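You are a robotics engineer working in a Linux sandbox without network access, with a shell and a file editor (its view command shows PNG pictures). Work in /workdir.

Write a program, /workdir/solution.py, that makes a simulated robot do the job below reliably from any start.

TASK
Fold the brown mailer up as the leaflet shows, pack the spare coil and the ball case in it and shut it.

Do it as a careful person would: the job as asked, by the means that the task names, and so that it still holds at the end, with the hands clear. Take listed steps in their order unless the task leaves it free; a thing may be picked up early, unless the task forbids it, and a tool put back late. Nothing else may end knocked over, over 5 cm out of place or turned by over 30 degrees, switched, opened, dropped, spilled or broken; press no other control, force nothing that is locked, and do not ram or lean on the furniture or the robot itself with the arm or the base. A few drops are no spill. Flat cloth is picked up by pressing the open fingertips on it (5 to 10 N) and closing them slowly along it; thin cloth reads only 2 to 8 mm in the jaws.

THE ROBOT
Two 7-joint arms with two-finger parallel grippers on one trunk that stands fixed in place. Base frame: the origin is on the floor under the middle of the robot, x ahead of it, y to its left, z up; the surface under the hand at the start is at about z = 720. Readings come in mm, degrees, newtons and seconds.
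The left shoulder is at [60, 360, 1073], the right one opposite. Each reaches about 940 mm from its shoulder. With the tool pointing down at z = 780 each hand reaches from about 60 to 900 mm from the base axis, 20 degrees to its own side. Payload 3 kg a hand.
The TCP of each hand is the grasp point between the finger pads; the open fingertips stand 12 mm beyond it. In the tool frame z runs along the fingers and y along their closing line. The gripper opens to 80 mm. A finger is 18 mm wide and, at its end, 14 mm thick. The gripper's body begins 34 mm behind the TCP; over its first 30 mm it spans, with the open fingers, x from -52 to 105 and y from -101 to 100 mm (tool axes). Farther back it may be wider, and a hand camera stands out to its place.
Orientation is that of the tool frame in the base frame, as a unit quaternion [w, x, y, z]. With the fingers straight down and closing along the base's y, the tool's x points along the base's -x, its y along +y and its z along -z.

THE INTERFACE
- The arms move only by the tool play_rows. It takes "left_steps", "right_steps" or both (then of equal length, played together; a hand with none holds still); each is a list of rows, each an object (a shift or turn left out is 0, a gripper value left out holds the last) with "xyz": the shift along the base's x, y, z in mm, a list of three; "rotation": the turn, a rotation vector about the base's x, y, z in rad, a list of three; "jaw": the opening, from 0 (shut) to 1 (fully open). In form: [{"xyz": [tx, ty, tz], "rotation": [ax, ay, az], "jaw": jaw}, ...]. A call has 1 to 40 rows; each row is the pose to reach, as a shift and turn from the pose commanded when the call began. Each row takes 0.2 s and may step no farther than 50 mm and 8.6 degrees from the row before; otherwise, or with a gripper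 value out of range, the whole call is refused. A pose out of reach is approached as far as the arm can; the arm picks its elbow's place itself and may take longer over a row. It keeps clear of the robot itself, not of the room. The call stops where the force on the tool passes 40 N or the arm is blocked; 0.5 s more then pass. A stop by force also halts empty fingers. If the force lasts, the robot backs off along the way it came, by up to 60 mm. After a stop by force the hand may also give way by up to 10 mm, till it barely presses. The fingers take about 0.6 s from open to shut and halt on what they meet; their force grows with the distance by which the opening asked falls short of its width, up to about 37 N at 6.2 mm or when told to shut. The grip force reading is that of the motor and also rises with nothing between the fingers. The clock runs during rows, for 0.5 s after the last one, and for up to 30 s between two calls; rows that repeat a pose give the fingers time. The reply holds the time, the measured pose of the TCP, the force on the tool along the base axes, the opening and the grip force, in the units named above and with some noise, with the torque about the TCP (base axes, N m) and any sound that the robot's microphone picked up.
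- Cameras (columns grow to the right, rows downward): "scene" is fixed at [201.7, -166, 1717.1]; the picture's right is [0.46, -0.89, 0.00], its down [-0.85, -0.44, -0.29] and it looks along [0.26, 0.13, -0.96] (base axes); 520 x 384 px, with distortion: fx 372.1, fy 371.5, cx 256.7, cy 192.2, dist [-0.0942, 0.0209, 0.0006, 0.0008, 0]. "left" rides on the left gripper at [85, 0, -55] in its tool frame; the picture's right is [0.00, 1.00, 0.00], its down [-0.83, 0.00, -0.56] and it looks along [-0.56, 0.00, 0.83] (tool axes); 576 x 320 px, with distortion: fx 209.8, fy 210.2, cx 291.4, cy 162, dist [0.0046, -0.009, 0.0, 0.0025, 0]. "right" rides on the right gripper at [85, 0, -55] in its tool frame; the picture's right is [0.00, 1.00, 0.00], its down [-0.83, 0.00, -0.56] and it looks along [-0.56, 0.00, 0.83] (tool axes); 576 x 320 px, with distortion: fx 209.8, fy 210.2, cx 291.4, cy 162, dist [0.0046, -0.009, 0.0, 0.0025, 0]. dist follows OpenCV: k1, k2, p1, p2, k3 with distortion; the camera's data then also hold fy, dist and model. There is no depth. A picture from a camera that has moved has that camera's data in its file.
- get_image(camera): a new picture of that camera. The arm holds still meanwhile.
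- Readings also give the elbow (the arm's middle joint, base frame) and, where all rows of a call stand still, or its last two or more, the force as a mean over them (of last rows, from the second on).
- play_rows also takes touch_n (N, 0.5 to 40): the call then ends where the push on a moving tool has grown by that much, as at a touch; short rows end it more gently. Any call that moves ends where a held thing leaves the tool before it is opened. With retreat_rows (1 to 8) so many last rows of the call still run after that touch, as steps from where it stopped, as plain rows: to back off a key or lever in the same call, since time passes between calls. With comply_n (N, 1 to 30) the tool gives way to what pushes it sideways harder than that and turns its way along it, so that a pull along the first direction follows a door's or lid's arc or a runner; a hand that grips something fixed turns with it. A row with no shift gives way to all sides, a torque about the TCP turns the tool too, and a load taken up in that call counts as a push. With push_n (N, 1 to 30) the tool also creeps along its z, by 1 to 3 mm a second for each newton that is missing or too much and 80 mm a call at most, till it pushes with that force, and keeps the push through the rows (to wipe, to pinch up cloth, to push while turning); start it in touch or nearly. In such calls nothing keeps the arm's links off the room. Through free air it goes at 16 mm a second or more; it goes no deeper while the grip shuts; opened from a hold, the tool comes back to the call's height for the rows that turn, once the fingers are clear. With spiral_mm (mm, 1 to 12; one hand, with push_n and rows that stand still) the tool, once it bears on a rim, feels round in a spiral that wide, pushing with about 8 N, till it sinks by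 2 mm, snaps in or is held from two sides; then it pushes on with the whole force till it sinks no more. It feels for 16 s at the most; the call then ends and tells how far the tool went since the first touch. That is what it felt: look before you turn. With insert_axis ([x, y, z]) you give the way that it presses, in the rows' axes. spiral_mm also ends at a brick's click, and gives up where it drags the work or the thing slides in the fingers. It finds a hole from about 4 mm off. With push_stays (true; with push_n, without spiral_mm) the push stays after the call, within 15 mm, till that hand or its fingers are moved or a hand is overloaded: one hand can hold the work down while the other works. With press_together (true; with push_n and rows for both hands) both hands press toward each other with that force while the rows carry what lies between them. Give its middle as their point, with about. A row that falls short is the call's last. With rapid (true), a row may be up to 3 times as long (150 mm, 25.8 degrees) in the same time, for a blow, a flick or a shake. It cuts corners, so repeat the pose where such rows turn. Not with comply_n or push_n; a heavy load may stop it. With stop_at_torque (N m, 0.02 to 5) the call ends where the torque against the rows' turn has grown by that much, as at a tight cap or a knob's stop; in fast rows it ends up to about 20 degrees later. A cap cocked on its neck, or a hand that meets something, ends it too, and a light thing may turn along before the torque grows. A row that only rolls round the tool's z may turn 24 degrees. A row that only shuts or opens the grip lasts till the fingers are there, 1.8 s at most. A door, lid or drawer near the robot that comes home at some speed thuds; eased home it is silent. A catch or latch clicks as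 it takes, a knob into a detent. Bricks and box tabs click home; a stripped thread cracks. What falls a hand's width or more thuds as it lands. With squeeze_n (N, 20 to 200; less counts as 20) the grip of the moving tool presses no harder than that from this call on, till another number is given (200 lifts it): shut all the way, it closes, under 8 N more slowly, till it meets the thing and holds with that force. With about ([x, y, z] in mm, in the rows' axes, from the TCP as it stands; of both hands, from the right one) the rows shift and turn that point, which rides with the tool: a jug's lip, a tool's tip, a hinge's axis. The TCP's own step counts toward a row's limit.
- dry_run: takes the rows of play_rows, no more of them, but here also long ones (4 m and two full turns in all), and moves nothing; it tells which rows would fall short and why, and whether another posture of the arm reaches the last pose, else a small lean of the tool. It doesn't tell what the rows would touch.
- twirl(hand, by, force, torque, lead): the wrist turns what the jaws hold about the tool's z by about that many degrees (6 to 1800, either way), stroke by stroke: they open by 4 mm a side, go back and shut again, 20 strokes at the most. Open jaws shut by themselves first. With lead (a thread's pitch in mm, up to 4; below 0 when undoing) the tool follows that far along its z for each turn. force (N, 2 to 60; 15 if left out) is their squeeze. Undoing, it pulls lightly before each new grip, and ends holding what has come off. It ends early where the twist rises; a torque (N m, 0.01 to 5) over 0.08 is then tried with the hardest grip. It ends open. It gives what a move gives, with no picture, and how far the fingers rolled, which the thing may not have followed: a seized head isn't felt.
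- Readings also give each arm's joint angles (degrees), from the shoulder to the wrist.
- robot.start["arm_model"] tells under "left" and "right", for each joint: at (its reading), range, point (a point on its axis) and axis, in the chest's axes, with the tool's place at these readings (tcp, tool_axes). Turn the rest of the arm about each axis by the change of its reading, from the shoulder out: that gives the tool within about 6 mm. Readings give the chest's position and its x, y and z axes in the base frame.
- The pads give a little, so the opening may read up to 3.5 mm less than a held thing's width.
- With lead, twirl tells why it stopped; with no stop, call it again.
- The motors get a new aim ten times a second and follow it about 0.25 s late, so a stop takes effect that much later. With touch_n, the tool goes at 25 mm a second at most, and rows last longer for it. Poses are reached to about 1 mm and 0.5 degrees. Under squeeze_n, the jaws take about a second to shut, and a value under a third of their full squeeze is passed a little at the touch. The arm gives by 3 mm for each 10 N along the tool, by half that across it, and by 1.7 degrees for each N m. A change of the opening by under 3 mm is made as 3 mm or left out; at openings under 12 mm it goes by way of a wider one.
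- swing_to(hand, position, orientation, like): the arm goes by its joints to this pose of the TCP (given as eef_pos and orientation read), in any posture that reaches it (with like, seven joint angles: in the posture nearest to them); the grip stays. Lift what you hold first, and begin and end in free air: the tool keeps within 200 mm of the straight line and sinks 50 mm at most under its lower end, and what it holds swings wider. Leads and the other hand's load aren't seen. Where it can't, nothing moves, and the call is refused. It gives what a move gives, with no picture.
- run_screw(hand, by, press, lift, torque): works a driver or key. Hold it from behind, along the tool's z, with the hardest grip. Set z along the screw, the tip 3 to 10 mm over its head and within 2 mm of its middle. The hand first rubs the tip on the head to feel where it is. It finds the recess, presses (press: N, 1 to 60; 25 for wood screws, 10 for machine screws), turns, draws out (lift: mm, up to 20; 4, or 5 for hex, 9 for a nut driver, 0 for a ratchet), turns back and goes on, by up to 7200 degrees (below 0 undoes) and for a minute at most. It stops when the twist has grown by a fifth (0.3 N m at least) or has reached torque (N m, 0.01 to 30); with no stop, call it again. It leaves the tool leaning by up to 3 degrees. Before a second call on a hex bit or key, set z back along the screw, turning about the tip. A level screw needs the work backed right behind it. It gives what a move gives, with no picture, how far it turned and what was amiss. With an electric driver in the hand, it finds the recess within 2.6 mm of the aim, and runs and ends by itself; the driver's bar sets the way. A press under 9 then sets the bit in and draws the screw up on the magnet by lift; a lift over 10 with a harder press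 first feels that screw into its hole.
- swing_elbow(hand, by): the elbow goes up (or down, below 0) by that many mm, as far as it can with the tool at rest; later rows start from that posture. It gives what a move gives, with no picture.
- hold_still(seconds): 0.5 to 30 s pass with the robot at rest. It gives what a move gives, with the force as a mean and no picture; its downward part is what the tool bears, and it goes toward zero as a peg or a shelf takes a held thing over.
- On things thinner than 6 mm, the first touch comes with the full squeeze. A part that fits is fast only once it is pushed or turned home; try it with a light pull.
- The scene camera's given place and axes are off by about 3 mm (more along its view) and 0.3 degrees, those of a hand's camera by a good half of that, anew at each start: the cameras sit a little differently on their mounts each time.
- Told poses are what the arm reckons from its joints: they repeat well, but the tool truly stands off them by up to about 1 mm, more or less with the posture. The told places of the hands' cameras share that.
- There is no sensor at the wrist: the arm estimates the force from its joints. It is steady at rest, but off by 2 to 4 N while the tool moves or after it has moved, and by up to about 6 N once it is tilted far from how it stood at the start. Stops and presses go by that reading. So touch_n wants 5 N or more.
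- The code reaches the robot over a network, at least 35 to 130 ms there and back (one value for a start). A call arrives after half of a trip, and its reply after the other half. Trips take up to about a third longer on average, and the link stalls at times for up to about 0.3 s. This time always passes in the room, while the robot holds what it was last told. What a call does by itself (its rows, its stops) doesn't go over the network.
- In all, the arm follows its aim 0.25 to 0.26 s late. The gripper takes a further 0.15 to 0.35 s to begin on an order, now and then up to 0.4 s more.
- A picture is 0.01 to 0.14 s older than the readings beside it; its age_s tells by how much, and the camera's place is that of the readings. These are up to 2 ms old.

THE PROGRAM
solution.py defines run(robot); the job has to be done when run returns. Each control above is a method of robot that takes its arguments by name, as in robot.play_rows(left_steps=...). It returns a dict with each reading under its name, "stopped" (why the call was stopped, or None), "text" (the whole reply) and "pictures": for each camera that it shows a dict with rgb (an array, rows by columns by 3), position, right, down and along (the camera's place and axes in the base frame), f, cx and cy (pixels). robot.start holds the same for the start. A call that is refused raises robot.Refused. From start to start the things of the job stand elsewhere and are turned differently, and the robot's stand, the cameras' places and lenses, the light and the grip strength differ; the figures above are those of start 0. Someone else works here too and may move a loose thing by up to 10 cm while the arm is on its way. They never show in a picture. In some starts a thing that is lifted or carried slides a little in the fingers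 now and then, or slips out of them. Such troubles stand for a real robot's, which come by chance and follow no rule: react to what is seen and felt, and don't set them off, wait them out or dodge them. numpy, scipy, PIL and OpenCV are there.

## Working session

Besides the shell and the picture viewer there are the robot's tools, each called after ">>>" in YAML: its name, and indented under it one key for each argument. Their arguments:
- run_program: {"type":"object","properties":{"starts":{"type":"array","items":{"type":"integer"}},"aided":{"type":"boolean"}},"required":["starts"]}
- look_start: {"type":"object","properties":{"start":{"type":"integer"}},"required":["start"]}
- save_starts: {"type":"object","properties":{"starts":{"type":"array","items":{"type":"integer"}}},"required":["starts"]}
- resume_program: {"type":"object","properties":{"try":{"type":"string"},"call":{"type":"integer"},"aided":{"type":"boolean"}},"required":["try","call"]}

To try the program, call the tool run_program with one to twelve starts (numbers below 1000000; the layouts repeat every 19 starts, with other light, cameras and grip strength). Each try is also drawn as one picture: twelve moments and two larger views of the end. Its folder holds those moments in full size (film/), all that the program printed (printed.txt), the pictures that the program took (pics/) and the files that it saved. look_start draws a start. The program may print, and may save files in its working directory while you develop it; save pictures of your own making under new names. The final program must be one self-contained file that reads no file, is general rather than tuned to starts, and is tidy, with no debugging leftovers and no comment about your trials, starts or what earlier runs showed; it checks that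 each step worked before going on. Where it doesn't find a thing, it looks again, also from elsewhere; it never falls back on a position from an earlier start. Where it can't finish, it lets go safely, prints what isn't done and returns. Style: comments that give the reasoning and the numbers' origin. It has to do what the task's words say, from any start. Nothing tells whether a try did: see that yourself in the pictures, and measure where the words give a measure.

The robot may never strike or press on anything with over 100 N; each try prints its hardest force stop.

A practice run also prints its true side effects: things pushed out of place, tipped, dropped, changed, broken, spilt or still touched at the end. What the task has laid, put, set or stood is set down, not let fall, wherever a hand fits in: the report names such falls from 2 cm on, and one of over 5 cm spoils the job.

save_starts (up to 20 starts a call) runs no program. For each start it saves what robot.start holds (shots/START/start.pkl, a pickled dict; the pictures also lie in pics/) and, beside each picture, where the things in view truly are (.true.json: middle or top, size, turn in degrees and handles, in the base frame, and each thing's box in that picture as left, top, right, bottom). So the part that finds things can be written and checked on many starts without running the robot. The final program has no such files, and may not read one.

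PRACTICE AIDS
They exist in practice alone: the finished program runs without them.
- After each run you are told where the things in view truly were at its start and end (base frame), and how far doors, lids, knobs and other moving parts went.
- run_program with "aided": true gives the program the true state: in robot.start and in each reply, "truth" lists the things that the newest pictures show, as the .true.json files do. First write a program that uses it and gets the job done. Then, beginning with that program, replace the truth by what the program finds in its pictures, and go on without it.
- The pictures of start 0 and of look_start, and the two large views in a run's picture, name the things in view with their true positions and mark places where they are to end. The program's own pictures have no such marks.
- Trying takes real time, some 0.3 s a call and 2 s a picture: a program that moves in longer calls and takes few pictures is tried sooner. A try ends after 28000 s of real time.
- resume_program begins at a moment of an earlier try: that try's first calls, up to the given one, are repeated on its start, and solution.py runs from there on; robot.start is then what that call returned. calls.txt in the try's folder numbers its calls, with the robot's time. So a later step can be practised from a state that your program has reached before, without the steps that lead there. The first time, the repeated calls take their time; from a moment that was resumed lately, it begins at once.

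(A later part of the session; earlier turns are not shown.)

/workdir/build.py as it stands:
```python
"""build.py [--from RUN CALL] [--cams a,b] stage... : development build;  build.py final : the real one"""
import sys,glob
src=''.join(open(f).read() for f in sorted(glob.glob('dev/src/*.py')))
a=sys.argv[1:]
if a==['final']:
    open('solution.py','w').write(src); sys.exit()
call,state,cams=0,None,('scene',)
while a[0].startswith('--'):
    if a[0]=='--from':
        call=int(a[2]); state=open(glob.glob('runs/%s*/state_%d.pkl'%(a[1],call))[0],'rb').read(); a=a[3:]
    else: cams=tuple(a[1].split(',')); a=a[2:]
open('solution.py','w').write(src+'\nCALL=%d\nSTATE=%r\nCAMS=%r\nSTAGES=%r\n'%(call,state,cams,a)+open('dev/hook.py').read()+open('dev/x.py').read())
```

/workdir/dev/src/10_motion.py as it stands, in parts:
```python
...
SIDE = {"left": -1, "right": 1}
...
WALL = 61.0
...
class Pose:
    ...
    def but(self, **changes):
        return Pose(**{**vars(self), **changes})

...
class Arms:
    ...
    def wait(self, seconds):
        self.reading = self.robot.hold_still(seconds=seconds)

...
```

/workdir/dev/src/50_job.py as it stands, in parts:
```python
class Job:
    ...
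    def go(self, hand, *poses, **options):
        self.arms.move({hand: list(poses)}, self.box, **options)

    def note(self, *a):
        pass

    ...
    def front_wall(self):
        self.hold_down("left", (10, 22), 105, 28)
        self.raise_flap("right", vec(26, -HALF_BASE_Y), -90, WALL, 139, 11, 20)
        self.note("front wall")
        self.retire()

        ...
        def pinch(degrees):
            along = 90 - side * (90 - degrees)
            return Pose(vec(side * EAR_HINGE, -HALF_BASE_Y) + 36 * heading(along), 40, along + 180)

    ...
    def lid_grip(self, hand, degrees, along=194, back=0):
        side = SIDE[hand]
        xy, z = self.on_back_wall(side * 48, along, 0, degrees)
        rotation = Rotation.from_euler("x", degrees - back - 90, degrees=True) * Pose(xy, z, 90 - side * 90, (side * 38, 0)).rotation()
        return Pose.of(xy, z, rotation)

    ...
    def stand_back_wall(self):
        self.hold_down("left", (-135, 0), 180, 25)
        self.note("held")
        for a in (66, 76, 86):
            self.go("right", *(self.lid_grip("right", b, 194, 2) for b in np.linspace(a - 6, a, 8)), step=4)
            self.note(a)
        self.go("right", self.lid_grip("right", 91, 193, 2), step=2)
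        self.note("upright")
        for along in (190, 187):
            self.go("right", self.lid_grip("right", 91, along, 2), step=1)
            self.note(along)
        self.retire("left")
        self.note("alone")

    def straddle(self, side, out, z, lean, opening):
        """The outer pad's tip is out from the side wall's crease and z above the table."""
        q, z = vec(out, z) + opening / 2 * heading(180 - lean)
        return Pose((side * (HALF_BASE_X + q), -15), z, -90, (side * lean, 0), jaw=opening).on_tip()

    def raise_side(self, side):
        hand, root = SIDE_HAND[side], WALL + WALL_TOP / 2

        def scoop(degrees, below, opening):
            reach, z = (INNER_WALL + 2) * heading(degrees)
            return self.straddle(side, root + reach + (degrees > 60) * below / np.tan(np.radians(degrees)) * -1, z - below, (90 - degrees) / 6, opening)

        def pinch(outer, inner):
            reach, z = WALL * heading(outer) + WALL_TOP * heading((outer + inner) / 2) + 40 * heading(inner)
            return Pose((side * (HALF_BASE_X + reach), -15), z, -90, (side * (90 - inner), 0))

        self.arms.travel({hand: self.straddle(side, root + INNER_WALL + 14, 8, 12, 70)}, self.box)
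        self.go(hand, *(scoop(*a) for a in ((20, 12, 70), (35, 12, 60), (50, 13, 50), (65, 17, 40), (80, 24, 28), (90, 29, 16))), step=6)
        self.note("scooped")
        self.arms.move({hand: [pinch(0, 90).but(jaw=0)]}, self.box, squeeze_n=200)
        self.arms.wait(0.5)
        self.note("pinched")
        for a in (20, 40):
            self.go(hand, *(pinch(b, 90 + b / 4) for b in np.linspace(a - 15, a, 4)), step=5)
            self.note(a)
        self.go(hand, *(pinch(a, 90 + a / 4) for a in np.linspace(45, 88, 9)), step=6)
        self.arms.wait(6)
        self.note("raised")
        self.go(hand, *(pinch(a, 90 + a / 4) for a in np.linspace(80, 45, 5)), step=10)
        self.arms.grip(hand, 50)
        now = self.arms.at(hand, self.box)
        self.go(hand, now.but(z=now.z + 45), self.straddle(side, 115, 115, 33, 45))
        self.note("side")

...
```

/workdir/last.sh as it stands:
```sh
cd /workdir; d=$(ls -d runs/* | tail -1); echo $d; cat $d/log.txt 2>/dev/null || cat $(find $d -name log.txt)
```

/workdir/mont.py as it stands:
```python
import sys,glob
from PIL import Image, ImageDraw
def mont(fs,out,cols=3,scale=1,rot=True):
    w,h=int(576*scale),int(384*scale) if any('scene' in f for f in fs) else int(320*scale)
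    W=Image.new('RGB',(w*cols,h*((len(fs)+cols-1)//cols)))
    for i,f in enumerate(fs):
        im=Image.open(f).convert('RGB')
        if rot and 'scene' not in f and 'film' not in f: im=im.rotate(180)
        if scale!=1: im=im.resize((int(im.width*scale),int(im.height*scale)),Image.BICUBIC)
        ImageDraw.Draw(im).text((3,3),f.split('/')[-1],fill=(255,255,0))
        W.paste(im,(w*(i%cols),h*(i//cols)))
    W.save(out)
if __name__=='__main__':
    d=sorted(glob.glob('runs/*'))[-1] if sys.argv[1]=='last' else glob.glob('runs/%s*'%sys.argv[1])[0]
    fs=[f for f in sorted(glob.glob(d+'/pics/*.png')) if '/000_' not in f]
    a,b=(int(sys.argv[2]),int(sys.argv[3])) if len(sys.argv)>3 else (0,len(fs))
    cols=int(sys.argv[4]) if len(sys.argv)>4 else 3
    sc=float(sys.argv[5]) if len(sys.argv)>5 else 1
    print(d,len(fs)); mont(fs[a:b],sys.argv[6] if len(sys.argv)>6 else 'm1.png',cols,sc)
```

View /workdir/m1.png

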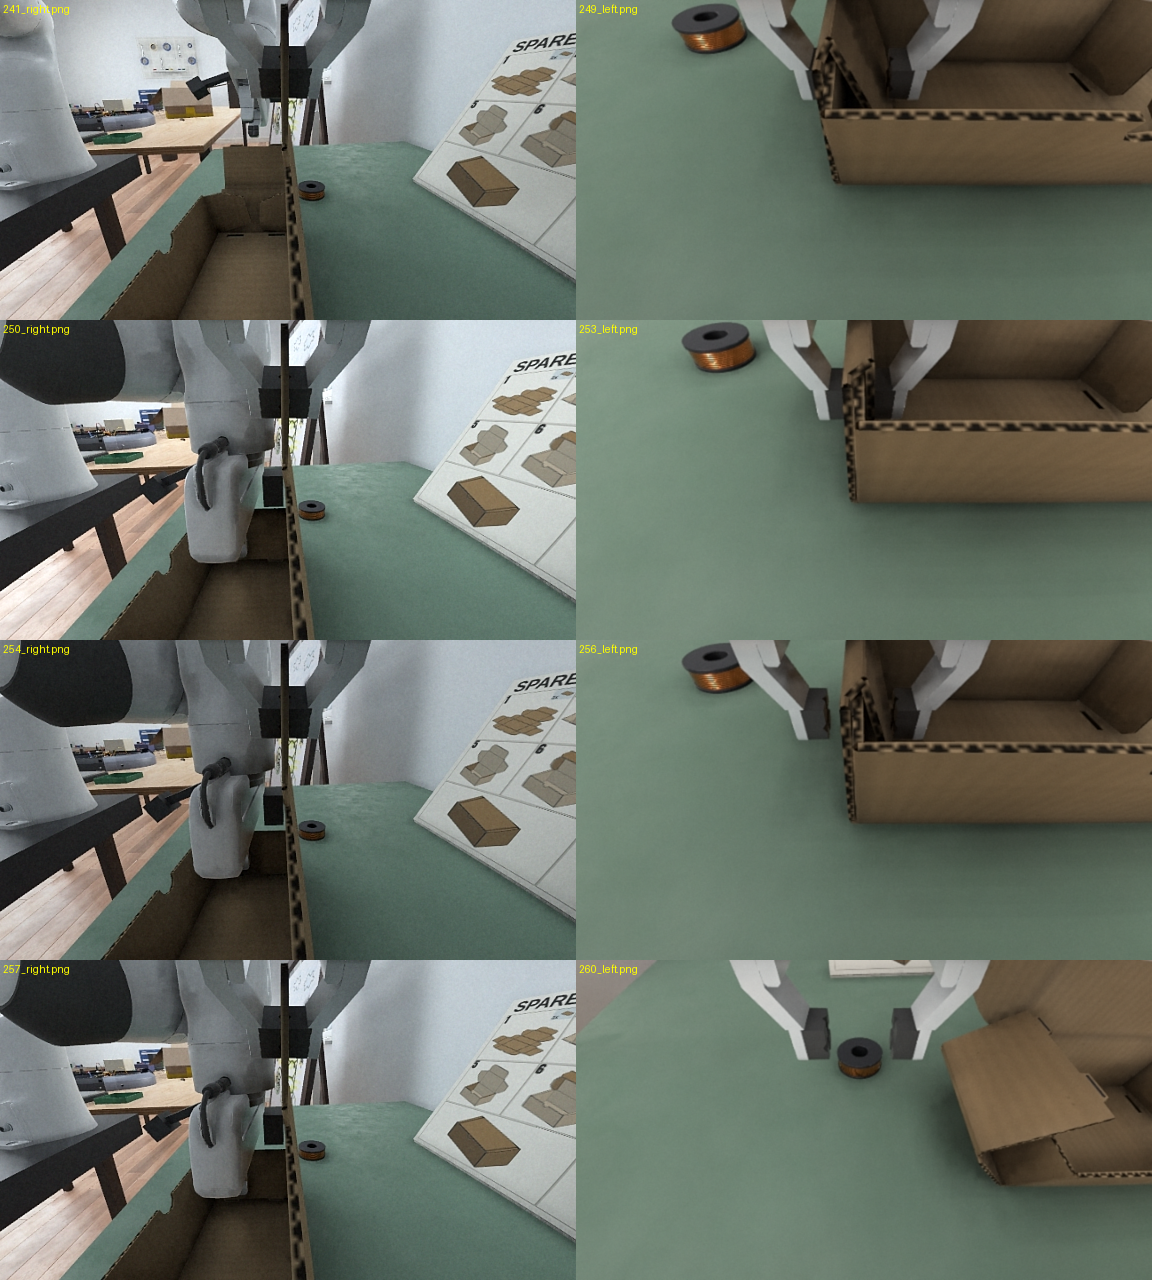

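```bash
cd /workdir && cat > dev/x.py <<'E'
def press(job,hand,jaw):
    side=SIDE[hand]
    job.go(hand,job.straddle(side,1.4,24,0,9.4).but(jaw=jaw),yielding=True,squeeze_n=20); job.note('loose')
    for z in (20,17,14,11):
        job.go(hand,job.straddle(side,1.4,z,0,9.4).but(jaw=None),step=0.7,yielding=True); job.note(z)
E
python3 build.py --from 042 213 --cams right,left  'press(job,"left",0)' 'job.after_roll(-1)'
```

```text
(no output)
```

>>> resume_program:
  try: "042_start7"
  call: 213
  aided: true

```text
start 7: the program ran to its end; ended at 402 s after 21 calls; force stops 0; side effects: spares flap is still touched; picture: runs/043_start7/film.png
truly, at the start (base frame, mm): brown mailer middle [521.0, 25.0, 721.0], turned -95.0 degrees; spare coil middle [614.0, 223.0, 729.0], turned -171.0 degrees; brown mailer inside top [525.0, 25.0, 723.0], turned -95.0 degrees; ball case middle [662.0, -241.0, 729.0], turned -132.0 degrees; brown mailer left wall top middle [535.0, 177.0, 721.0], turned to 0.0 degrees (shut 90.0, open 0.0); brown mailer left inner wall middle [538.0, 210.0, 721.0], turned to 0.0 degrees (shut 90.0, open 0.0); brown mailer left outer wall middle [532.0, 144.0, 721.0], turned to -0.0 degrees (shut 90.0, open 0.0); brown mailer left back ear middle [612.0, 125.0, 721.0], turned to 0.0 degrees (shut 90.0, open 0.0); brown mailer left front ear middle [450.0, 140.0, 721.0], turned to -0.0 degrees (shut 90.0, open 0.0); brown mailer left lid wing middle [694.0, 109.0, 721.0], turned to 0.0 degrees (shut 90.0, open 0.0); brown mailer right inner wall middle [504.0, -160.0, 721.0], turned to 0.0 degrees (shut 90.0, open 0.0); brown mailer right wall top middle [507.0, -127.0, 721.0], turned to 0.0 degrees (shut 90.0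, open 0.0); brown mailer back wall middle [604.0, 18.0, 721.0], turned to -0.0 degrees (shut 90.0, open 0.0); brown mailer right outer wall middle [510.0, -93.0, 721.0], turned to -0.0 degrees (shut 90.0, open 0.0); brown mailer front wall middle [439.0, 33.0, 721.0], turned to 0.0 degrees (shut 90.0, open 0.0); brown mailer right back ear middle [592.0, -90.0, 721.0], turned to 0.0 degrees (shut 90.0, open 0.0)
truly, at the end (base frame, mm): brown mailer middle [510.0, 32.0, 721.0], turned -95.0 degrees; spare coil middle [614.0, 222.0, 729.0], turned -170.0 degrees; brown mailer inside top [514.0, 31.0, 723.0], turned -95.0 degrees; brown mailer tuck flap middle [551.0, 28.0, 910.0], turned to -8.2 degrees (shut 90.0, open 0.0); brown mailer left wall top middle [521.0, 159.0, 772.0], turned to 32.0 degrees (shut 90.0, open 0.0); brown mailer right lid wing middle [548.0, -71.0, 833.0], turned to 0.6 degrees (shut 90.0, open 0.0); brown mailer lid middle [557.0, 27.0, 833.0], turned to 8.8 degrees (shut 90.0, open 0.0); brown mailer left inner wall middle [519.0, 132.0, 788.0], turned to 72.1 degrees (shut 90.0, open 0.0); brown mailer left lid wing middle [567.0, 126.0, 833.0], turned to -1.4 degrees (shut 90.0, open 0.0); brown mailer left outer wall middle [519.0, 139.0, 745.0], turned to 50.7 degrees (shut 90.0, open 0.0); brown mailer left front ear middle [482.0, 123.0, 754.0], turned to 80.4 degrees (shut 90.0, open 0.0); brown mailer left back ear middle [548.0, 116.0, 751.0], turned to 85.0 degrees (shut 90.0, open 0.0); brown mailer right back ear middle [532.0, -58.0, 751.0], turned to 84.5 degrees (shut 90.0, open 0.0); brown mailer back wall middle [563.0, 27.0, 752.0], turned to 88.4 degrees (shut 90.0, open 0.0); brown mailer front wall middle [452.0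, 37.0, 751.0], turned to 79.3 degrees (shut 90.0, open 0.0); brown mailer right outer wall middle [499.0, -87.0, 722.0], turned to 0.2 degrees (shut 90.0, open 0.0)
truly, parts that move: brown mailer left wall top turns from 90 (shut) to 0 (open) degrees: 0 at the start, 0 to 59.3 on the way, 32 at the end; brown mailer left inner wall turns from 90 (shut) to 0 (open) degrees: 0 at the start, 0 to 129.6 on the way, 72.1 at the end; brown mailer left outer wall turns from 90 (shut) to 0 (open) degrees: -0 at the start, -0 to 90.5 on the way, 50.7 at the end; brown mailer left back ear turns from 90 (shut) to 0 (open) degrees: 0 at the start, 0 to 90 on the way, 85 at the end; brown mailer left front ear turns from 90 (shut) to 0 (open) degrees: -0 at the start, -0 to 90.1 on the way, 80.4 at the end; brown mailer left lid wing turns from 90 (shut) to 0 (open) degrees: 0 at the start, -1.5 to 0 on the way, -1.4 at the end; brown mailer right inner wall turns from 90 (shut) to 0 (open) degrees: 0 at the start, 0 to 0 on the way, 0 at the end; brown mailer right wall top turns from 90 (shut) to 0 (open) degrees: 0 at the start, 0 to 0.9 on the way, 0.9 at the end
```

```bash
cd /workdir && ./last.sh; python3 mont.py last 9 15 2 1
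```

```text
runs/043_start7
216 t=390 loose: box(-2 -1 0) bw=88 fw=78 lfe=90 liw=123 low=90 lwt=56 l=10 rbe=84 rfe=80 tf=-8 || l(-85 -15 36) e(0 0 0) F(-2 1 -1) w9 | r(50 41 194) e(0 1 5) F(0 0 13) w3 | 
219 t=392 20: box(-1 -1 0) bw=88 fw=78 lfe=90 liw=122 low=90 lwt=57 l=10 rbe=84 rfe=80 tf=-8 || l(-86 -15 36) e(-1 0 4) F(-3 -3 8) w9 | r(50 41 194) e(0 1 5) F(0 1 13) w3 | 
222 t=394 17: box(-1 -1 0) bw=88 fw=78 lfe=90 liw=121 low=90 lwt=58 l=10 rbe=84 rfe=80 tf=-8 || l(-86 -15 36) e(-1 0 7) F(-6 -7 16) w9 | r(50 41 194) e(0 0 5) F(0 1 12) w3 | 
225 t=396 14: box(-1 0 0) bw=88 fw=79 lfe=90 liw=121 low=90 lwt=58 l=10 rbe=84 rfe=80 tf=-8 || l(-86 -15 36) e(-1 0 10) F(-6 -8 23) w9 | r(50 41 194) e(0 0 5) F(0 0 11) w3 | 
228 t=398 11: box(-1 0 0) bw=88 fw=79 lfe=90 liw=120 low=90 lwt=59 l=10 rbe=84 rfe=80 tf=-9 || l(-85 -14 35) e(0 1 12) F(-8 -8 27) w9 | r(50 41 194) e(0 0 5) F(-1 1 11) w3 | 
== call 228 after press(job,"left",0)
231 t=400 open: box(-1 0 0) bw=88 fw=79 lfe=89 liw=115 low=90 lwt=49 l=9 rbe=84 rfe=80 tf=-8 || l(-85 -14 35) e(0 1 12) F(0 2 0) w30 | r(50 41 194) e(0 1 5) F(0 0 12) w3 | 
234 t=401 rolled: box(-2 0 0) bw=88 fw=79 lbe=85 lfe=80 liw=72 low=51 lwt=32 l=9 rbe=84 rfe=80 tf=-8 || l(-200 -15 110) e(0 0 0) F(3 0 0) w30 | r(50 41 194) e(0 1 5) F(1 1 12) w3 | 
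== call 234 after job.after_roll(-1)
runs/043_start7 15
```

View /workdir/m1.png

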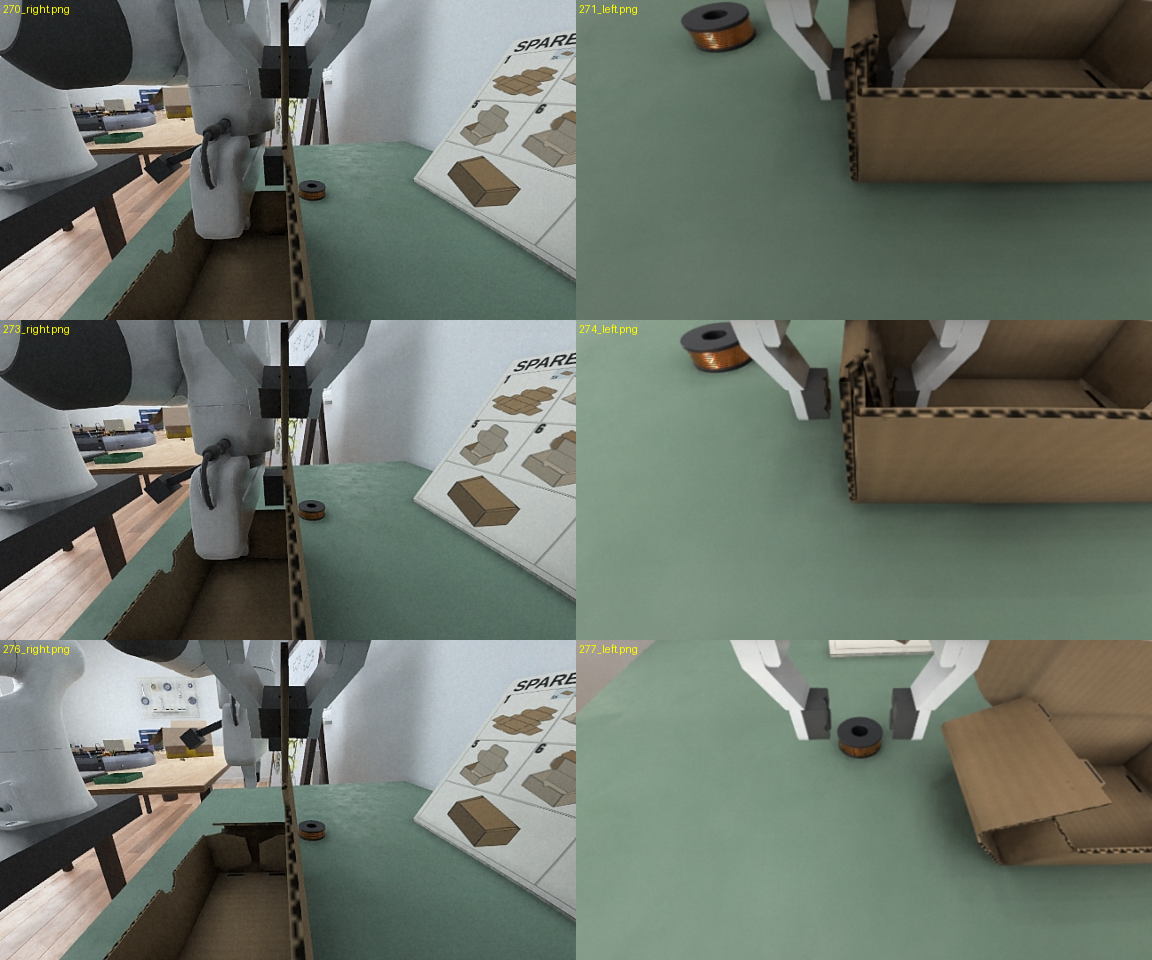

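```bash
cd /workdir && cat > dev/x.py <<'E'
def pre(job,hand):
    side=SIDE[hand]
    job.go(hand, job.straddle(side, 115, 60, 33, 45))
    for a in ((50, 46, 33, 45), (1.4, 46, 33, 45), (1.4, 44, 16, 42), (1.4, 42, 0, 36), (1.4, 32, 0, 30), (1.4, 26, 0, 26)):
        job.go(hand, job.straddle(side, *a), step=6, turn=4, yielding=True)
    job.note("straddled")
def press(job,hand,jaw):
    side=SIDE[hand]
    job.go(hand,job.straddle(side,2.4,26,0,jaw),step=2,yielding=True); job.arms.wait(0.5); job.note('loose')
    for z in (22,19,16,13,10):
        job.go(hand,job.straddle(side,2.4,z,0,jaw),step=0.7,yielding=True); job.note(z)
def shut(job,hand):
    side=SIDE[hand]
    job.go(hand,job.straddle(side,1.4,10,0,9.4).but(jaw=0),step=0.5,yielding=True); job.arms.wait(0.5); job.note('shut')
E
python3 build.py --from 040 200 --cams right,left 'pre(job,"left")' 'press(job,"left",15)' 'shut(job,"left")' 'job.after_roll(-1)'
```

```text
(no output)
```

>>> resume_program:
  try: "040_start7"
  call: 200
  aided: true

```text
start 7: the program ran to its end; ended at 405 s after 38 calls; force stops 0; side effects: spares flap is still touched; picture: runs/044_start7/film.png
truly, at the start (base frame, mm): brown mailer middle [521.0, 25.0, 721.0], turned -95.0 degrees; spare coil middle [614.0, 223.0, 729.0], turned -171.0 degrees; brown mailer inside top [525.0, 25.0, 723.0], turned -95.0 degrees; ball case middle [662.0, -241.0, 729.0], turned -132.0 degrees; brown mailer left wall top middle [535.0, 177.0, 721.0], turned to 0.0 degrees (shut 90.0, open 0.0); brown mailer left inner wall middle [538.0, 210.0, 721.0], turned to 0.0 degrees (shut 90.0, open 0.0); brown mailer left outer wall middle [532.0, 144.0, 721.0], turned to -0.0 degrees (shut 90.0, open 0.0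); brown mailer left back ear middle [612.0, 125.0, 721.0], turned to 0.0 degrees (shut 90.0, open 0.0); brown mailer left front ear middle [450.0, 140.0, 721.0], turned to -0.0 degrees (shut 90.0, open 0.0); brown mailer left lid wing middle [694.0, 109.0, 721.0], turned to 0.0 degrees (shut 90.0, open 0.0); brown mailer right inner wall middle [504.0, -160.0, 721.0], turned to 0.0 degrees (shut 90.0, open 0.0); brown mailer right wall top middle [507.0, -127.0, 721.0], turned to 0.0 degrees (shut 90.0, open 0.0); brown mailer back wall middle [604.0, 18.0, 721.0], turned to -0.0 degrees (shut 90.0, open 0.0); brown mailer right outer wall middle [510.0, -93.0, 721.0], turned to -0.0 degrees (shut 90.0, open 0.0); brown mailer front wall middle [439.0, 33.0, 721.0], turned to 0.0 degrees (shut 90.0, open 0.0); brown mailer right back ear middle [592.0, -90.0, 721.0], turned to 0.0 degrees (shut 90.0, open 0.0)
truly, at the end (base frame, mm): brown mailer middle [509.0, 32.0, 721.0], turned -95.0 degrees; spare coil middle [614.0, 222.0, 729.0], turned -170.0 degrees; brown mailer inside top [513.0, 32.0, 723.0], turned -95.0 degrees; brown mailer tuck flap middle [551.0, 28.0, 910.0], turned to -7.9 degrees (shut 90.0, open 0.0); brown mailer left wall top middle [520.0, 159.0, 772.0], turned to 30.6 degrees (shut 90.0, open 0.0); brown mailer right lid wing middle [548.0, -71.0, 833.0], turned to 0.6 degrees (shut 90.0, open 0.0); brown mailer lid middle [557.0, 28.0, 833.0], turned to 8.5 degrees (shut 90.0, open 0.0); brown mailer left inner wall middle [518.0, 133.0, 789.0], turned to 72.5 degrees (shut 90.0, open 0.0); brown mailer left lid wing middle [566.0, 127.0, 833.0], turned to -1.4 degrees (shut 90.0, open 0.0); brown mailer left outer wall middle [518.0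, 139.0, 745.0], turned to 50.9 degrees (shut 90.0, open 0.0); brown mailer left front ear middle [482.0, 124.0, 754.0], turned to 80.4 degrees (shut 90.0, open 0.0); brown mailer left back ear middle [547.0, 116.0, 751.0], turned to 85.1 degrees (shut 90.0, open 0.0); brown mailer right back ear middle [532.0, -57.0, 751.0], turned to 84.5 degrees (shut 90.0, open 0.0); brown mailer back wall middle [562.0, 27.0, 752.0], turned to 88.5 degrees (shut 90.0, open 0.0); brown mailer front wall middle [451.0, 37.0, 751.0], turned to 79.6 degrees (shut 90.0, open 0.0); brown mailer right outer wall middle [499.0, -86.0, 722.0], turned to 0.2 degrees (shut 90.0, open 0.0)
truly, parts that move: brown mailer left wall top turns from 90 (shut) to 0 (open) degrees: 0 at the start, 0 to 57.9 on the way, 30.6 at the end; brown mailer left inner wall turns from 90 (shut) to 0 (open) degrees: 0 at the start, 0 to 130.3 on the way, 72.5 at the end; brown mailer left outer wall turns from 90 (shut) to 0 (open) degrees: -0 at the start, -0 to 90.5 on the way, 50.9 at the end; brown mailer left back ear turns from 90 (shut) to 0 (open) degrees: 0 at the start, 0 to 90 on the way, 85.1 at the end; brown mailer left front ear turns from 90 (shut) to 0 (open) degrees: -0 at the start, -0 to 90.1 on the way, 80.4 at the end; brown mailer left lid wing turns from 90 (shut) to 0 (open) degrees: 0 at the start, -1.5 to 0 on the way, -1.4 at the end; brown mailer right inner wall turns from 90 (shut) to 0 (open) degrees: 0 at the start, 0 to 0 on the way, 0 at the end; brown mailer right wall top turns from 90 (shut) to 0 (open) degrees: 0 at the start, 0 to 0.9 on the way, 0.9 at the end
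```

```bash
cd /workdir && ./last.sh; python3 mont.py last 13 21 2 1
```

```text
runs/044_start7
209 t=385 straddled: box(-1 -1 0) bw=88 fw=77 lfe=90 liw=126 low=90 lwt=27 l=10 rbe=84 rfe=80 tf=-8 || l(-76 -15 40) e(1 0 2) F(1 -2 4) w26 | r(50 41 194) e(0 1 5) F(1 0 13) w3 | 
== call 209 after pre(job,"left")
213 t=388 loose: box(-1 -1 0) bw=88 fw=77 lfe=90 liw=123 low=90 lwt=44 l=10 rbe=84 rfe=80 tf=-8 || l(-82 -15 39) e(1 0 1) F(3 0 2) w17 | r(50 41 194) e(0 1 5) F(-1 0 13) w3 | 
216 t=390 22: box(-1 -1 0) bw=88 fw=78 lfe=90 liw=122 low=90 lwt=47 l=10 rbe=84 rfe=80 tf=-8 || l(-82 -15 37) e(1 0 3) F(2 -1 6) w16 | r(50 41 194) e(0 1 5) F(-1 0 13) w3 | 
219 t=392 19: box(-1 -1 0) bw=88 fw=78 lbe=90 lfe=90 liw=122 low=90 lwt=47 l=10 rbe=84 rfe=80 tf=-8 || l(-82 -15 34) e(1 0 3) F(2 0 7) w16 | r(50 41 194) e(0 1 5) F(-1 0 13) w3 | 
222 t=394 16: box(-1 -1 0) bw=88 fw=78 lbe=90 lfe=90 liw=122 low=90 lwt=48 l=9 rbe=84 rfe=80 tf=-8 || l(-82 -15 34) e(1 0 6) F(0 -3 15) w16 | r(50 41 194) e(0 0 5) F(-1 0 12) w3 | 
225 t=396 13: box(-1 -1 0) bw=88 fw=79 lbe=90 lfe=90 liw=120 low=90 lwt=49 l=9 rbe=84 rfe=80 tf=-8 || l(-82 -14 34) e(1 1 9) F(-1 -6 23) w16 | r(50 41 194) e(0 0 5) F(-1 0 12) w3 | 
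228 t=397 10: box(-1 -1 0) bw=88 fw=79 lbe=90 lfe=90 liw=118 low=90 lwt=52 l=9 rbe=84 rfe=80 tf=-8 || l(-82 -14 34) e(1 1 12) F(-2 -9 30) w16 | r(50 40 194) e(0 0 5) F(-1 0 12) w3 | 
== call 228 after press(job,"left",15)
232 t=400 shut: box(-1 -1 0) bw=88 fw=79 lbe=90 lfe=90 liw=121 low=90 lwt=58 l=9 rbe=84 rfe=80 tf=-8 || l(-85 -14 33) e(0 1 11) F(-4 -8 29) w9 | r(50 41 194) e(0 0 5) F(-1 0 12) w3 | 
== call 232 after shut(job,"left")
235 t=403 open: box(-2 -1 0) bw=88 fw=80 lfe=89 liw=116 low=90 lwt=49 l=9 rbe=84 rfe=80 tf=-8 || l(-85 -14 34) e(0 1 12) F(2 0 2) w30 | r(50 41 194) e(0 1 5) F(-1 0 13) w3 | 
238 t=404 rolled: box(-2 -1 0) bw=88 fw=80 lbe=85 lfe=80 liw=72 low=51 lwt=31 l=8 rbe=84 rfe=80 tf=-8 || l(-200 -15 110) e(0 0 0) F(2 -1 1) w30 | r(50 41 194) e(0 1 5) F(-1 0 12) w3 | 
== call 238 after job.after_roll(-1)
runs/044_start7 21
```

View /workdir/m1.png

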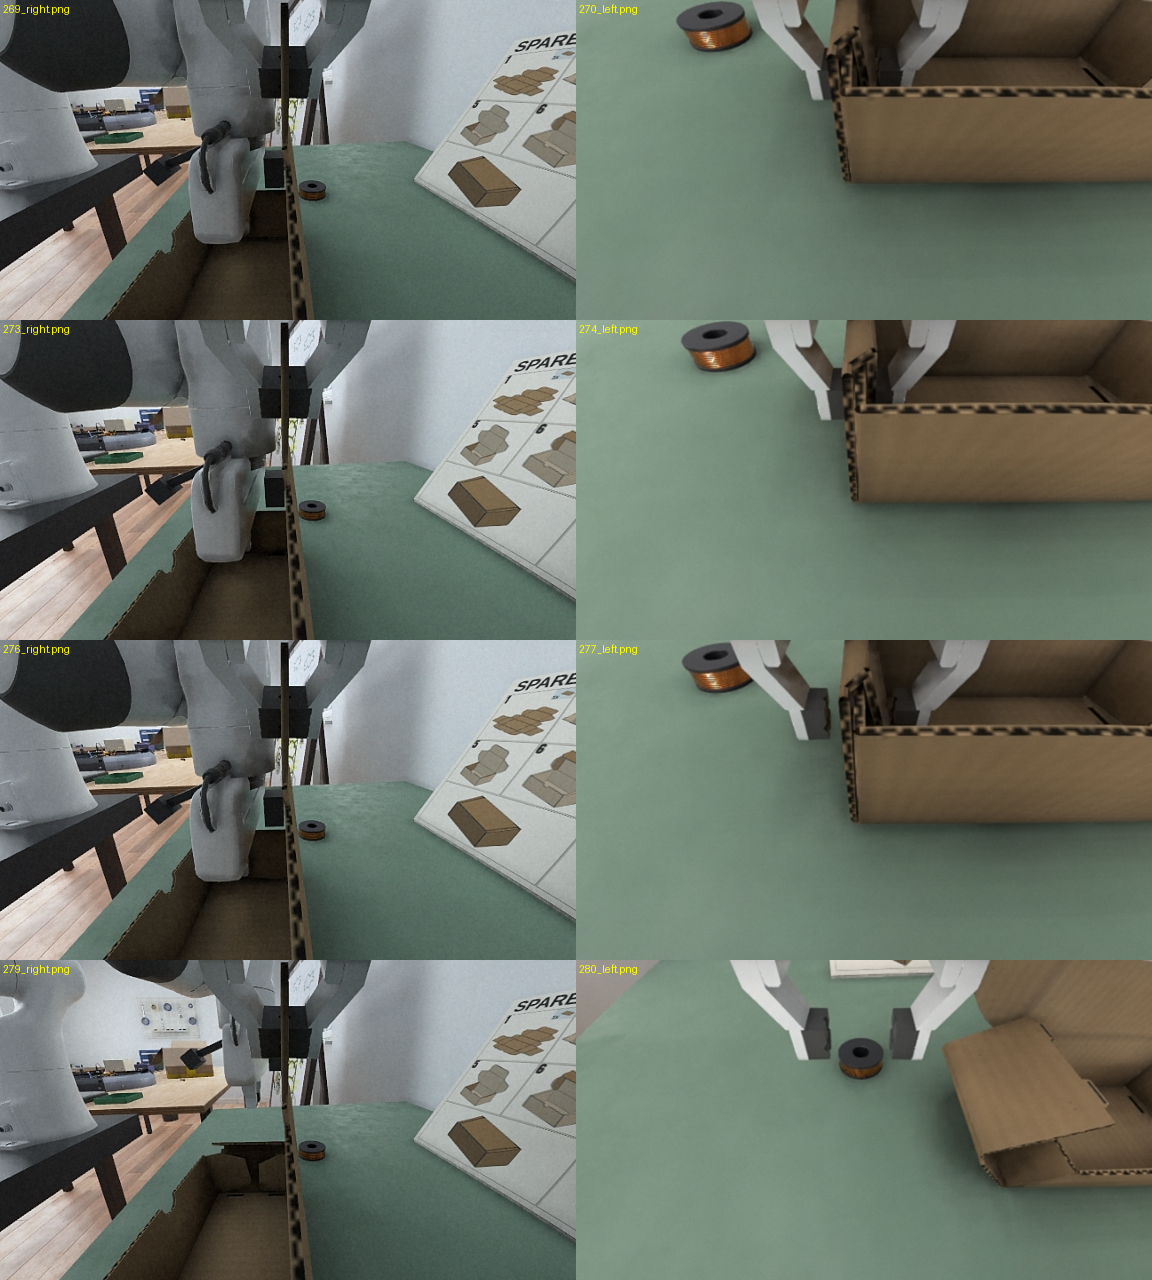

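```bash
cd /workdir && python3 - <<'E'
s=open('dev/src/50_job.py').read()
s=s.replace('-90, WALL, 139, 11, 20)','-90, WALL, 157, 11, 20)')
s=s.replace('''        self.go("right", self.lid_grip("right", 91, 193, 2), step=2)
        self.note("upright")
        for along in (190, 187):
            self.go("right", self.lid_grip("right", 91, along, 2), step=1)
            self.note(along)
''','''        self.go("right", self.lid_grip("right", 94, 193, 4), step=2)
        self.go("right", self.lid_grip("right", 94, 188, 4), step=1)
''').replace('''            self.note(a)
        self.go("right", self.lid_grip("right", 94''','''        self.go("right", self.lid_grip("right", 94''')
s=s.replace('''        for a in (20, 40):
            self.go(hand, *(pinch(b, 90 + b / 4) for b in np.linspace(a - 15, a, 4)), step=5)
            self.note(a)
        self.go(hand, *(pinch(a, 90 + a / 4) for a in np.linspace(45, 88, 9)), step=6)
''','''        self.go(hand, *(pinch(a, 90 + a / 4) for a in np.linspace(5, 88, 17)), step=6)
''')
open('dev/src/50_job.py','w').write(s)
E
python3 dev/fake.py 521 25 -95 'job.front_wall()'
L='true_frame(job,("left",))'
python3 build.py --from 036 34 --cams left,right 'job.front_wall()' $L 'job.back_ear(-1)' $L 'job.back_ear(1)' $L 'job.front_ear(-1)' $L 'job.front_ear(1)' $L 'job.back_wall()' $L 'job.stand_back_wall()' $L 'job.raise_side(-1)' 'pre(job,"left")' 'press(job,"left",15)' 'shut(job,"left")' 'job.after_roll(-1)'
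```

```text
base x 521
job.front_wall()             gap(5, 'cam', 'cam', 13, 28) lim(25, 'r', 'q4', 15) elbowY-336 far+187 err0 t56
```

>>> resume_program:
  try: "036_start7"
  call: 34
  aided: true

```text
start 7: the program ran to its end; ended at 416 s after 206 calls; force stops 2, the hardest at 40 N; side effects: spares flap is still touched; picture: runs/045_start7/film.png
truly, at the start (base frame, mm): brown mailer middle [521.0, 25.0, 721.0], turned -95.0 degrees; spare coil middle [614.0, 223.0, 729.0], turned -171.0 degrees; brown mailer inside top [525.0, 25.0, 723.0], turned -95.0 degrees; ball case middle [662.0, -241.0, 729.0], turned -132.0 degrees; brown mailer left wall top middle [535.0, 177.0, 721.0], turned to 0.0 degrees (shut 90.0, open 0.0); brown mailer left inner wall middle [538.0, 210.0, 721.0], turned to 0.0 degrees (shut 90.0, open 0.0); brown mailer left outer wall middle [532.0, 144.0, 721.0], turned to -0.0 degrees (shut 90.0, open 0.0); brown mailer left back ear middle [612.0, 125.0, 721.0], turned to 0.0 degrees (shut 90.0, open 0.0); brown mailer left front ear middle [450.0, 140.0, 721.0], turned to -0.0 degrees (shut 90.0, open 0.0); brown mailer left lid wing middle [694.0, 109.0, 721.0], turned to 0.0 degrees (shut 90.0, open 0.0); brown mailer right inner wall middle [504.0, -160.0, 721.0], turned to 0.0 degrees (shut 90.0, open 0.0); brown mailer right wall top middle [507.0, -127.0, 721.0], turned to 0.0 degrees (shut 90.0, open 0.0); brown mailer back wall middle [604.0, 18.0, 721.0], turned to -0.0 degrees (shut 90.0, open 0.0); brown mailer right outer wall middle [510.0, -93.0, 721.0], turned to -0.0 degrees (shut 90.0, open 0.0); brown mailer front wall middle [439.0, 33.0, 721.0], turned to 0.0 degrees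 (shut 90.0, open 0.0); brown mailer right back ear middle [592.0, -90.0, 721.0], turned to 0.0 degrees (shut 90.0, open 0.0)
truly, at the end (base frame, mm): brown mailer middle [515.0, 32.0, 721.0], turned -94.0 degrees; spare coil middle [614.0, 223.0, 729.0], turned -171.0 degrees; brown mailer inside top [519.0, 32.0, 723.0], turned -94.0 degrees; brown mailer tuck flap middle [558.0, 29.0, 910.0], turned to -5.5 degrees (shut 90.0, open 0.0); brown mailer left wall top middle [524.0, 159.0, 772.0], turned to 31.9 degrees (shut 90.0, open 0.0); brown mailer right lid wing middle [557.0, -71.0, 833.0], turned to 0.1 degrees (shut 90.0, open 0.0); brown mailer lid middle [564.0, 28.0, 833.0], turned to 8.8 degrees (shut 90.0, open 0.0); brown mailer left inner wall middle [522.0, 131.0, 786.0], turned to 77.1 degrees (shut 90.0, open 0.0); brown mailer left lid wing middle [572.0, 127.0, 833.0], turned to -1.4 degrees (shut 90.0, open 0.0); brown mailer left outer wall middle [522.0, 139.0, 745.0], turned to 51.0 degrees (shut 90.0, open 0.0); brown mailer left back ear middle [552.0, 116.0, 752.0], turned to 84.4 degrees (shut 90.0, open 0.0); brown mailer left front ear middle [441.0, 145.0, 726.0], turned to 0.4 degrees (shut 90.0, open 0.0); brown mailer right back ear middle [539.0, -57.0, 752.0], turned to 84.7 degrees (shut 90.0, open 0.0); brown mailer back wall middle [568.0, 28.0, 752.0], turned to 87.5 degrees (shut 90.0, open 0.0); brown mailer right outer wall middle [506.0, -87.0, 722.0], turned to 0.4 degrees (shut 90.0, open 0.0); brown mailer front wall middle [432.0, 38.0, 725.0], turned to 7.5 degrees (shut 90.0, open 0.0)
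truly, parts that move: brown mailer left wall top turns from 90 (shut) to 0 (open) degrees: 0 at the start, -0.8 to 60.6 on the way, 31.9 at the end; brown mailer left inner wall turns from 90 (shut) to 0 (open) degrees: 0 at the start, 0 to 139 on the way, 77.1 at the end; brown mailer left outer wall turns from 90 (shut) to 0 (open) degrees: -0 at the start, -4.7 to 90.5 on the way, 51 at the end; brown mailer left back ear turns from 90 (shut) to 0 (open) degrees: 0 at the start, 0 to 140.5 on the way, 84.4 at the end; brown mailer left front ear turns from 90 (shut) to 0 (open) degrees: -0 at the start, -0 to 0.5 on the way, 0.4 at the end; brown mailer left lid wing turns from 90 (shut) to 0 (open) degrees: 0 at the start, -1.5 to 0.2 on the way, -1.4 at the end; brown mailer right inner wall turns from 90 (shut) to 0 (open) degrees: 0 at the start, 0 to 56.8 on the way, 28.4 at the end; brown mailer right wall top turns from 90 (shut) to 0 (open) degrees: 0 at the start, -0.3 to 4.2 on the way, 0.9 at the end
```

```bash
cd /workdir && ./last.sh | grep -v -e loaded -e ' lift' -e ' set:' -e true_frame
```

```text
runs/045_start7
   ! 42 ['stopped in row 7 (left hand): the force on the tool passed its limit at 40 N']
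   ! 55 ['stopped in row 5 (left hand): the force on the tool passed its limit at 40 N']
60 t=122 over: box(2 11 1) fw=8 riw=28 || l(9 33 18) e(1 6 10) F(-1 4 20) w50 | r(27 -23 28) e(1 1 0) F(-1 -2 0) w0 | 
63 t=126 front wall: box(2 11 1) fw=8 || l(9 33 18) e(1 5 10) F(-1 4 20) w50 | r(26 -98 61) e(0 1 0) F(-1 0 0) w0 | 
== call 64 after job.front_wall()
87 t=174 over: box(-1 1 0) fw=8 lbe=140 liw=28 riw=28 || l(-78 78 27) e(-1 0 2) F(-3 1 6) w0 | r(49 80 18) e(1 2 10) F(1 -4 22) w50 | 
90 t=177 back ear: box(-1 1 0) lbe=83 liw=28 riw=28 || l(-128 78 45) e(1 0 0) F(0 -1 0) w0 | r(49 80 18) e(1 2 10) F(1 -4 22) w50 | 
== call 91 after job.back_ear(-1)
114 t=224 over: box(-1 1 0) lbe=83 liw=28 rbe=143 riw=28 || l(-44 79 17) e(1 1 10) F(-2 -5 25) w50 | r(78 79 24) e(1 1 0) F(0 -1 3) w0 | 
117 t=227 back ear: box(-1 1 0) lbe=83 liw=28 rbe=85 riw=28 || l(-44 80 17) e(1 2 10) F(-3 -5 25) w50 | r(129 79 44) e(1 1 -1) F(-1 0 1) w0 | 
== call 118 after job.back_ear(1)
128 t=257 over: box(0 1 0) fw=8 lbe=83 liw=28 rbe=85 riw=28 rwt=2 || l(-57 -30 39) e(0 0 -1) F(0 2 0) w0 | r(143 27 16) e(0 2 9) F(2 -6 25) w50 | 
133 t=262 front ear: box(0 1 0) fw=8 lbe=83 liw=28 rbe=85 riw=28 rwt=2 || l(-88 -17 110) e(0 -1 0) F(1 0 -1) w25 | r(143 27 16) e(0 2 9) F(2 -6 24) w50 | 
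== call 134 after job.front_ear(-1)
144 t=293 over: box(0 0 0) fw=8 lbe=83 liw=28 lwt=2 rbe=85 riw=28 || l(-142 25 17) e(1 0 10) F(-2 -5 25) w50 | r(58 -29 40) e(1 0 0) F(-1 0 0) w0 | 
149 t=298 front ear: box(0 0 0) fw=8 lbe=83 liw=28 lwt=2 rbe=85 riw=28 || l(-142 25 17) e(1 0 10) F(0 -4 25) w50 | r(89 -16 109) e(0 0 -1) F(0 0 0) w25 | 
== call 150 after job.front_ear(1)
157 t=314 cranked: box(-2 -3 0) bw=56 fw=8 lbe=90 liw=28 rbe=85 riw=28 || l(-86 44 48) e(1 0 0) F(2 1 1) w3 | r(240 -14 189) e(0 1 -1) F(-1 0 0) w25 | 
162 t=320 lid pinched: box(-2 -4 0) bw=56 fw=8 lbe=90 liw=28 l=-2 rbe=85 tf=2 || l(-86 44 48) e(1 0 0) F(2 1 2) w3 | r(48 160 160) e(0 1 -1) F(-1 0 2) w3 | 
165 t=322 eased: box(-3 -4 0) z2 tilt1 bw=48 fw=8 lbe=90 liw=28 l=8 rbe=85 || l(-87 50 49) e(0 -1 0) F(1 -2 1) w3 | r(48 161 160) e(0 1 0) F(-1 2 2) w3 | 
169 t=328 let go: box(-3 -17 0) z6 tilt6 bw=39 fw=8 lbe=83 liw=28 l=5 rbe=85 tf=5 || l(-200 -15 130) e(0 0 0) F(0 1 2) w30 | r(48 161 160) e(0 1 -1) F(-2 2 3) w3 | 
== call 169 after job.back_wall()
174 t=333 held: box(1 0 0) z7 tilt1 bw=46 fw=8 lbe=83 liw=28 low=-5 lwt=7 l=5 rbe=85 riw=28 tf=4 || l(-139 0 18) e(1 0 10) F(0 -5 31) w50 | r(50 176 159) e(-1 -1 -2) F(-4 -1 2) w3 | 
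182 t=351 alone: box(-2 -1 0) bw=89 lbe=83 liw=28 l=8 rbe=85 riw=28 tf=-6 || l(-239 -15 190) e(1 0 0) F(0 -1 0) w50 | r(50 41 194) e(2 1 5) F(2 0 13) w3 | 
== call 182 after job.stand_back_wall()
187 t=357 scooped: box(0 0 0) bw=88 fw=8 lbe=83 liw=81 low=4 lwt=13 l=8 rbe=85 tf=-6 || l(-145 -15 42) e(0 0 0) F(-2 0 0) w16 | r(52 42 194) e(2 1 5) F(3 0 13) w3 | 
191 t=360 pinched: box(0 0 0) bw=88 fw=8 lbe=83 liw=75 low=6 lwt=9 l=8 rbe=85 tf=-6 || l(-154 -16 45) e(0 -1 0) F(0 0 -1) w3 | r(52 42 194) e(2 1 5) F(3 0 13) w3 | 
195 t=374 raised: box(-1 -1 0) z1 tilt1 bw=86 fw=8 lbe=90 liw=22 low=90 l=12 rbe=85 tf=-6 || l(-75 -15 103) e(-1 0 -1) F(-2 -2 -2) w3 | r(52 43 194) e(2 2 5) F(1 2 12) w3 | 
200 t=380 side: box(-2 -1 0) bw=87 lbe=84 liw=40 low=49 l=10 rbe=85 tf=-6 || l(-190 -15 138) e(1 0 1) F(0 1 -2) w45 | r(50 42 194) e(0 1 5) F(-1 0 12) w3 | 
== call 200 after job.raise_side(-1)
209 t=393 straddled: box(0 -1 0) bw=87 fw=8 lbe=90 liw=139 low=90 lwt=15 l=10 rbe=85 tf=-6 || l(-77 -15 41) e(0 0 3) F(0 -2 7) w25 | r(51 42 194) e(1 1 5) F(0 0 13) w3 | 
== call 209 after pre(job,"left")
213 t=396 loose: box(-1 -1 0) bw=88 fw=8 lbe=90 liw=129 low=90 lwt=39 l=9 rbe=85 tf=-6 || l(-82 -15 38) e(2 0 0) F(5 -1 2) w16 | r(51 42 194) e(1 1 5) F(0 0 12) w3 | 
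216 t=398 22: box(-1 -1 0) bw=88 fw=8 lbe=90 liw=127 low=90 lwt=42 l=9 rbe=85 tf=-6 || l(-82 -15 36) e(2 0 2) F(4 0 4) w16 | r(51 42 194) e(1 1 5) F(0 0 12) w3 | 
   ! 217 ['stopped in row 2 (left hand): the held thing left the tool; the commanded pose is now the measured one']
221 t=403 19: box(-1 -2 0) bw=88 fw=8 lbe=90 liw=126 low=90 lwt=44 l=9 rbe=85 tf=-5 || l(-82 -15 34) e(1 0 3) F(1 -5 10) w16 | r(51 41 194) e(1 1 5) F(0 1 12) w3 | 
224 t=405 16: box(-1 -2 0) bw=88 fw=8 lbe=90 liw=126 low=90 lwt=44 l=9 rbe=85 tf=-5 || l(-82 -15 34) e(1 0 6) F(1 -6 18) w16 | r(51 41 194) e(1 1 5) F(1 1 12) w3 | 
227 t=407 13: box(-1 -2 0) bw=88 fw=8 lbe=90 liw=119 low=90 lwt=51 l=9 rbe=85 tf=-5 || l(-82 -15 34) e(1 0 9) F(-1 -5 21) w16 | r(51 41 194) e(1 1 5) F(1 1 12) w3 | 
230 t=408 10: box(-1 -2 0) bw=88 fw=8 lbe=90 liw=115 low=90 lwt=55 l=9 rbe=85 tf=-5 || l(-82 -14 33) e(1 1 11) F(-1 -8 29) w16 | r(51 41 194) e(1 1 5) F(1 1 12) w3 | 
== call 230 after press(job,"left",15)
234 t=412 shut: box(-1 -1 0) bw=88 fw=8 lbe=90 liw=119 low=90 lwt=61 l=9 rbe=85 tf=-6 || l(-85 -14 33) e(0 1 11) F(-4 -9 29) w9 | r(51 41 194) e(1 1 5) F(1 1 12) w3 | 
== call 234 after shut(job,"left")
237 t=414 open: box(-1 -1 0) bw=88 fw=8 lbe=89 liw=113 low=89 lwt=51 l=9 rbe=85 tf=-6 || l(-84 -14 34) e(1 1 12) F(2 -1 3) w30 | r(51 42 194) e(1 1 5) F(0 -1 12) w3 | 
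240 t=416 rolled: box(-2 -1 0) bw=88 fw=8 lbe=84 liw=77 low=51 lwt=32 l=9 rbe=85 tf=-6 || l(-200 -15 109) e(0 0 -1) F(0 0 0) w30 | r(50 41 194) e(0 1 5) F(0 0 13) w3 | 
== call 240 after job.after_roll(-1)
```

```bash
cd /workdir && cat >> dev/x.py <<'E'
def dwell(job,hand,jaw,zs,sec=4):
    side=SIDE[hand]
    for z in zs:
        job.go(hand,job.straddle(side,2.4,z,0,jaw).but(jaw=None),step=0.5,yielding=True); job.arms.wait(sec); job.note(z)
def shut(job,hand,z=10):
    side=SIDE[hand]
    job.go(hand,job.straddle(side,1.4,z,0,9.4).but(jaw=0),step=0.5,yielding=True); job.arms.wait(0.5); job.note('shut'); job.arms.wait(4); job.note('shut')
E
python3 build.py --from 045 230 --cams left 'dwell(job,"left",15,(10,9,8,8,7))' 'shut(job,"left",7)' 'job.after_roll(-1)'
```

```text
(no output)
```

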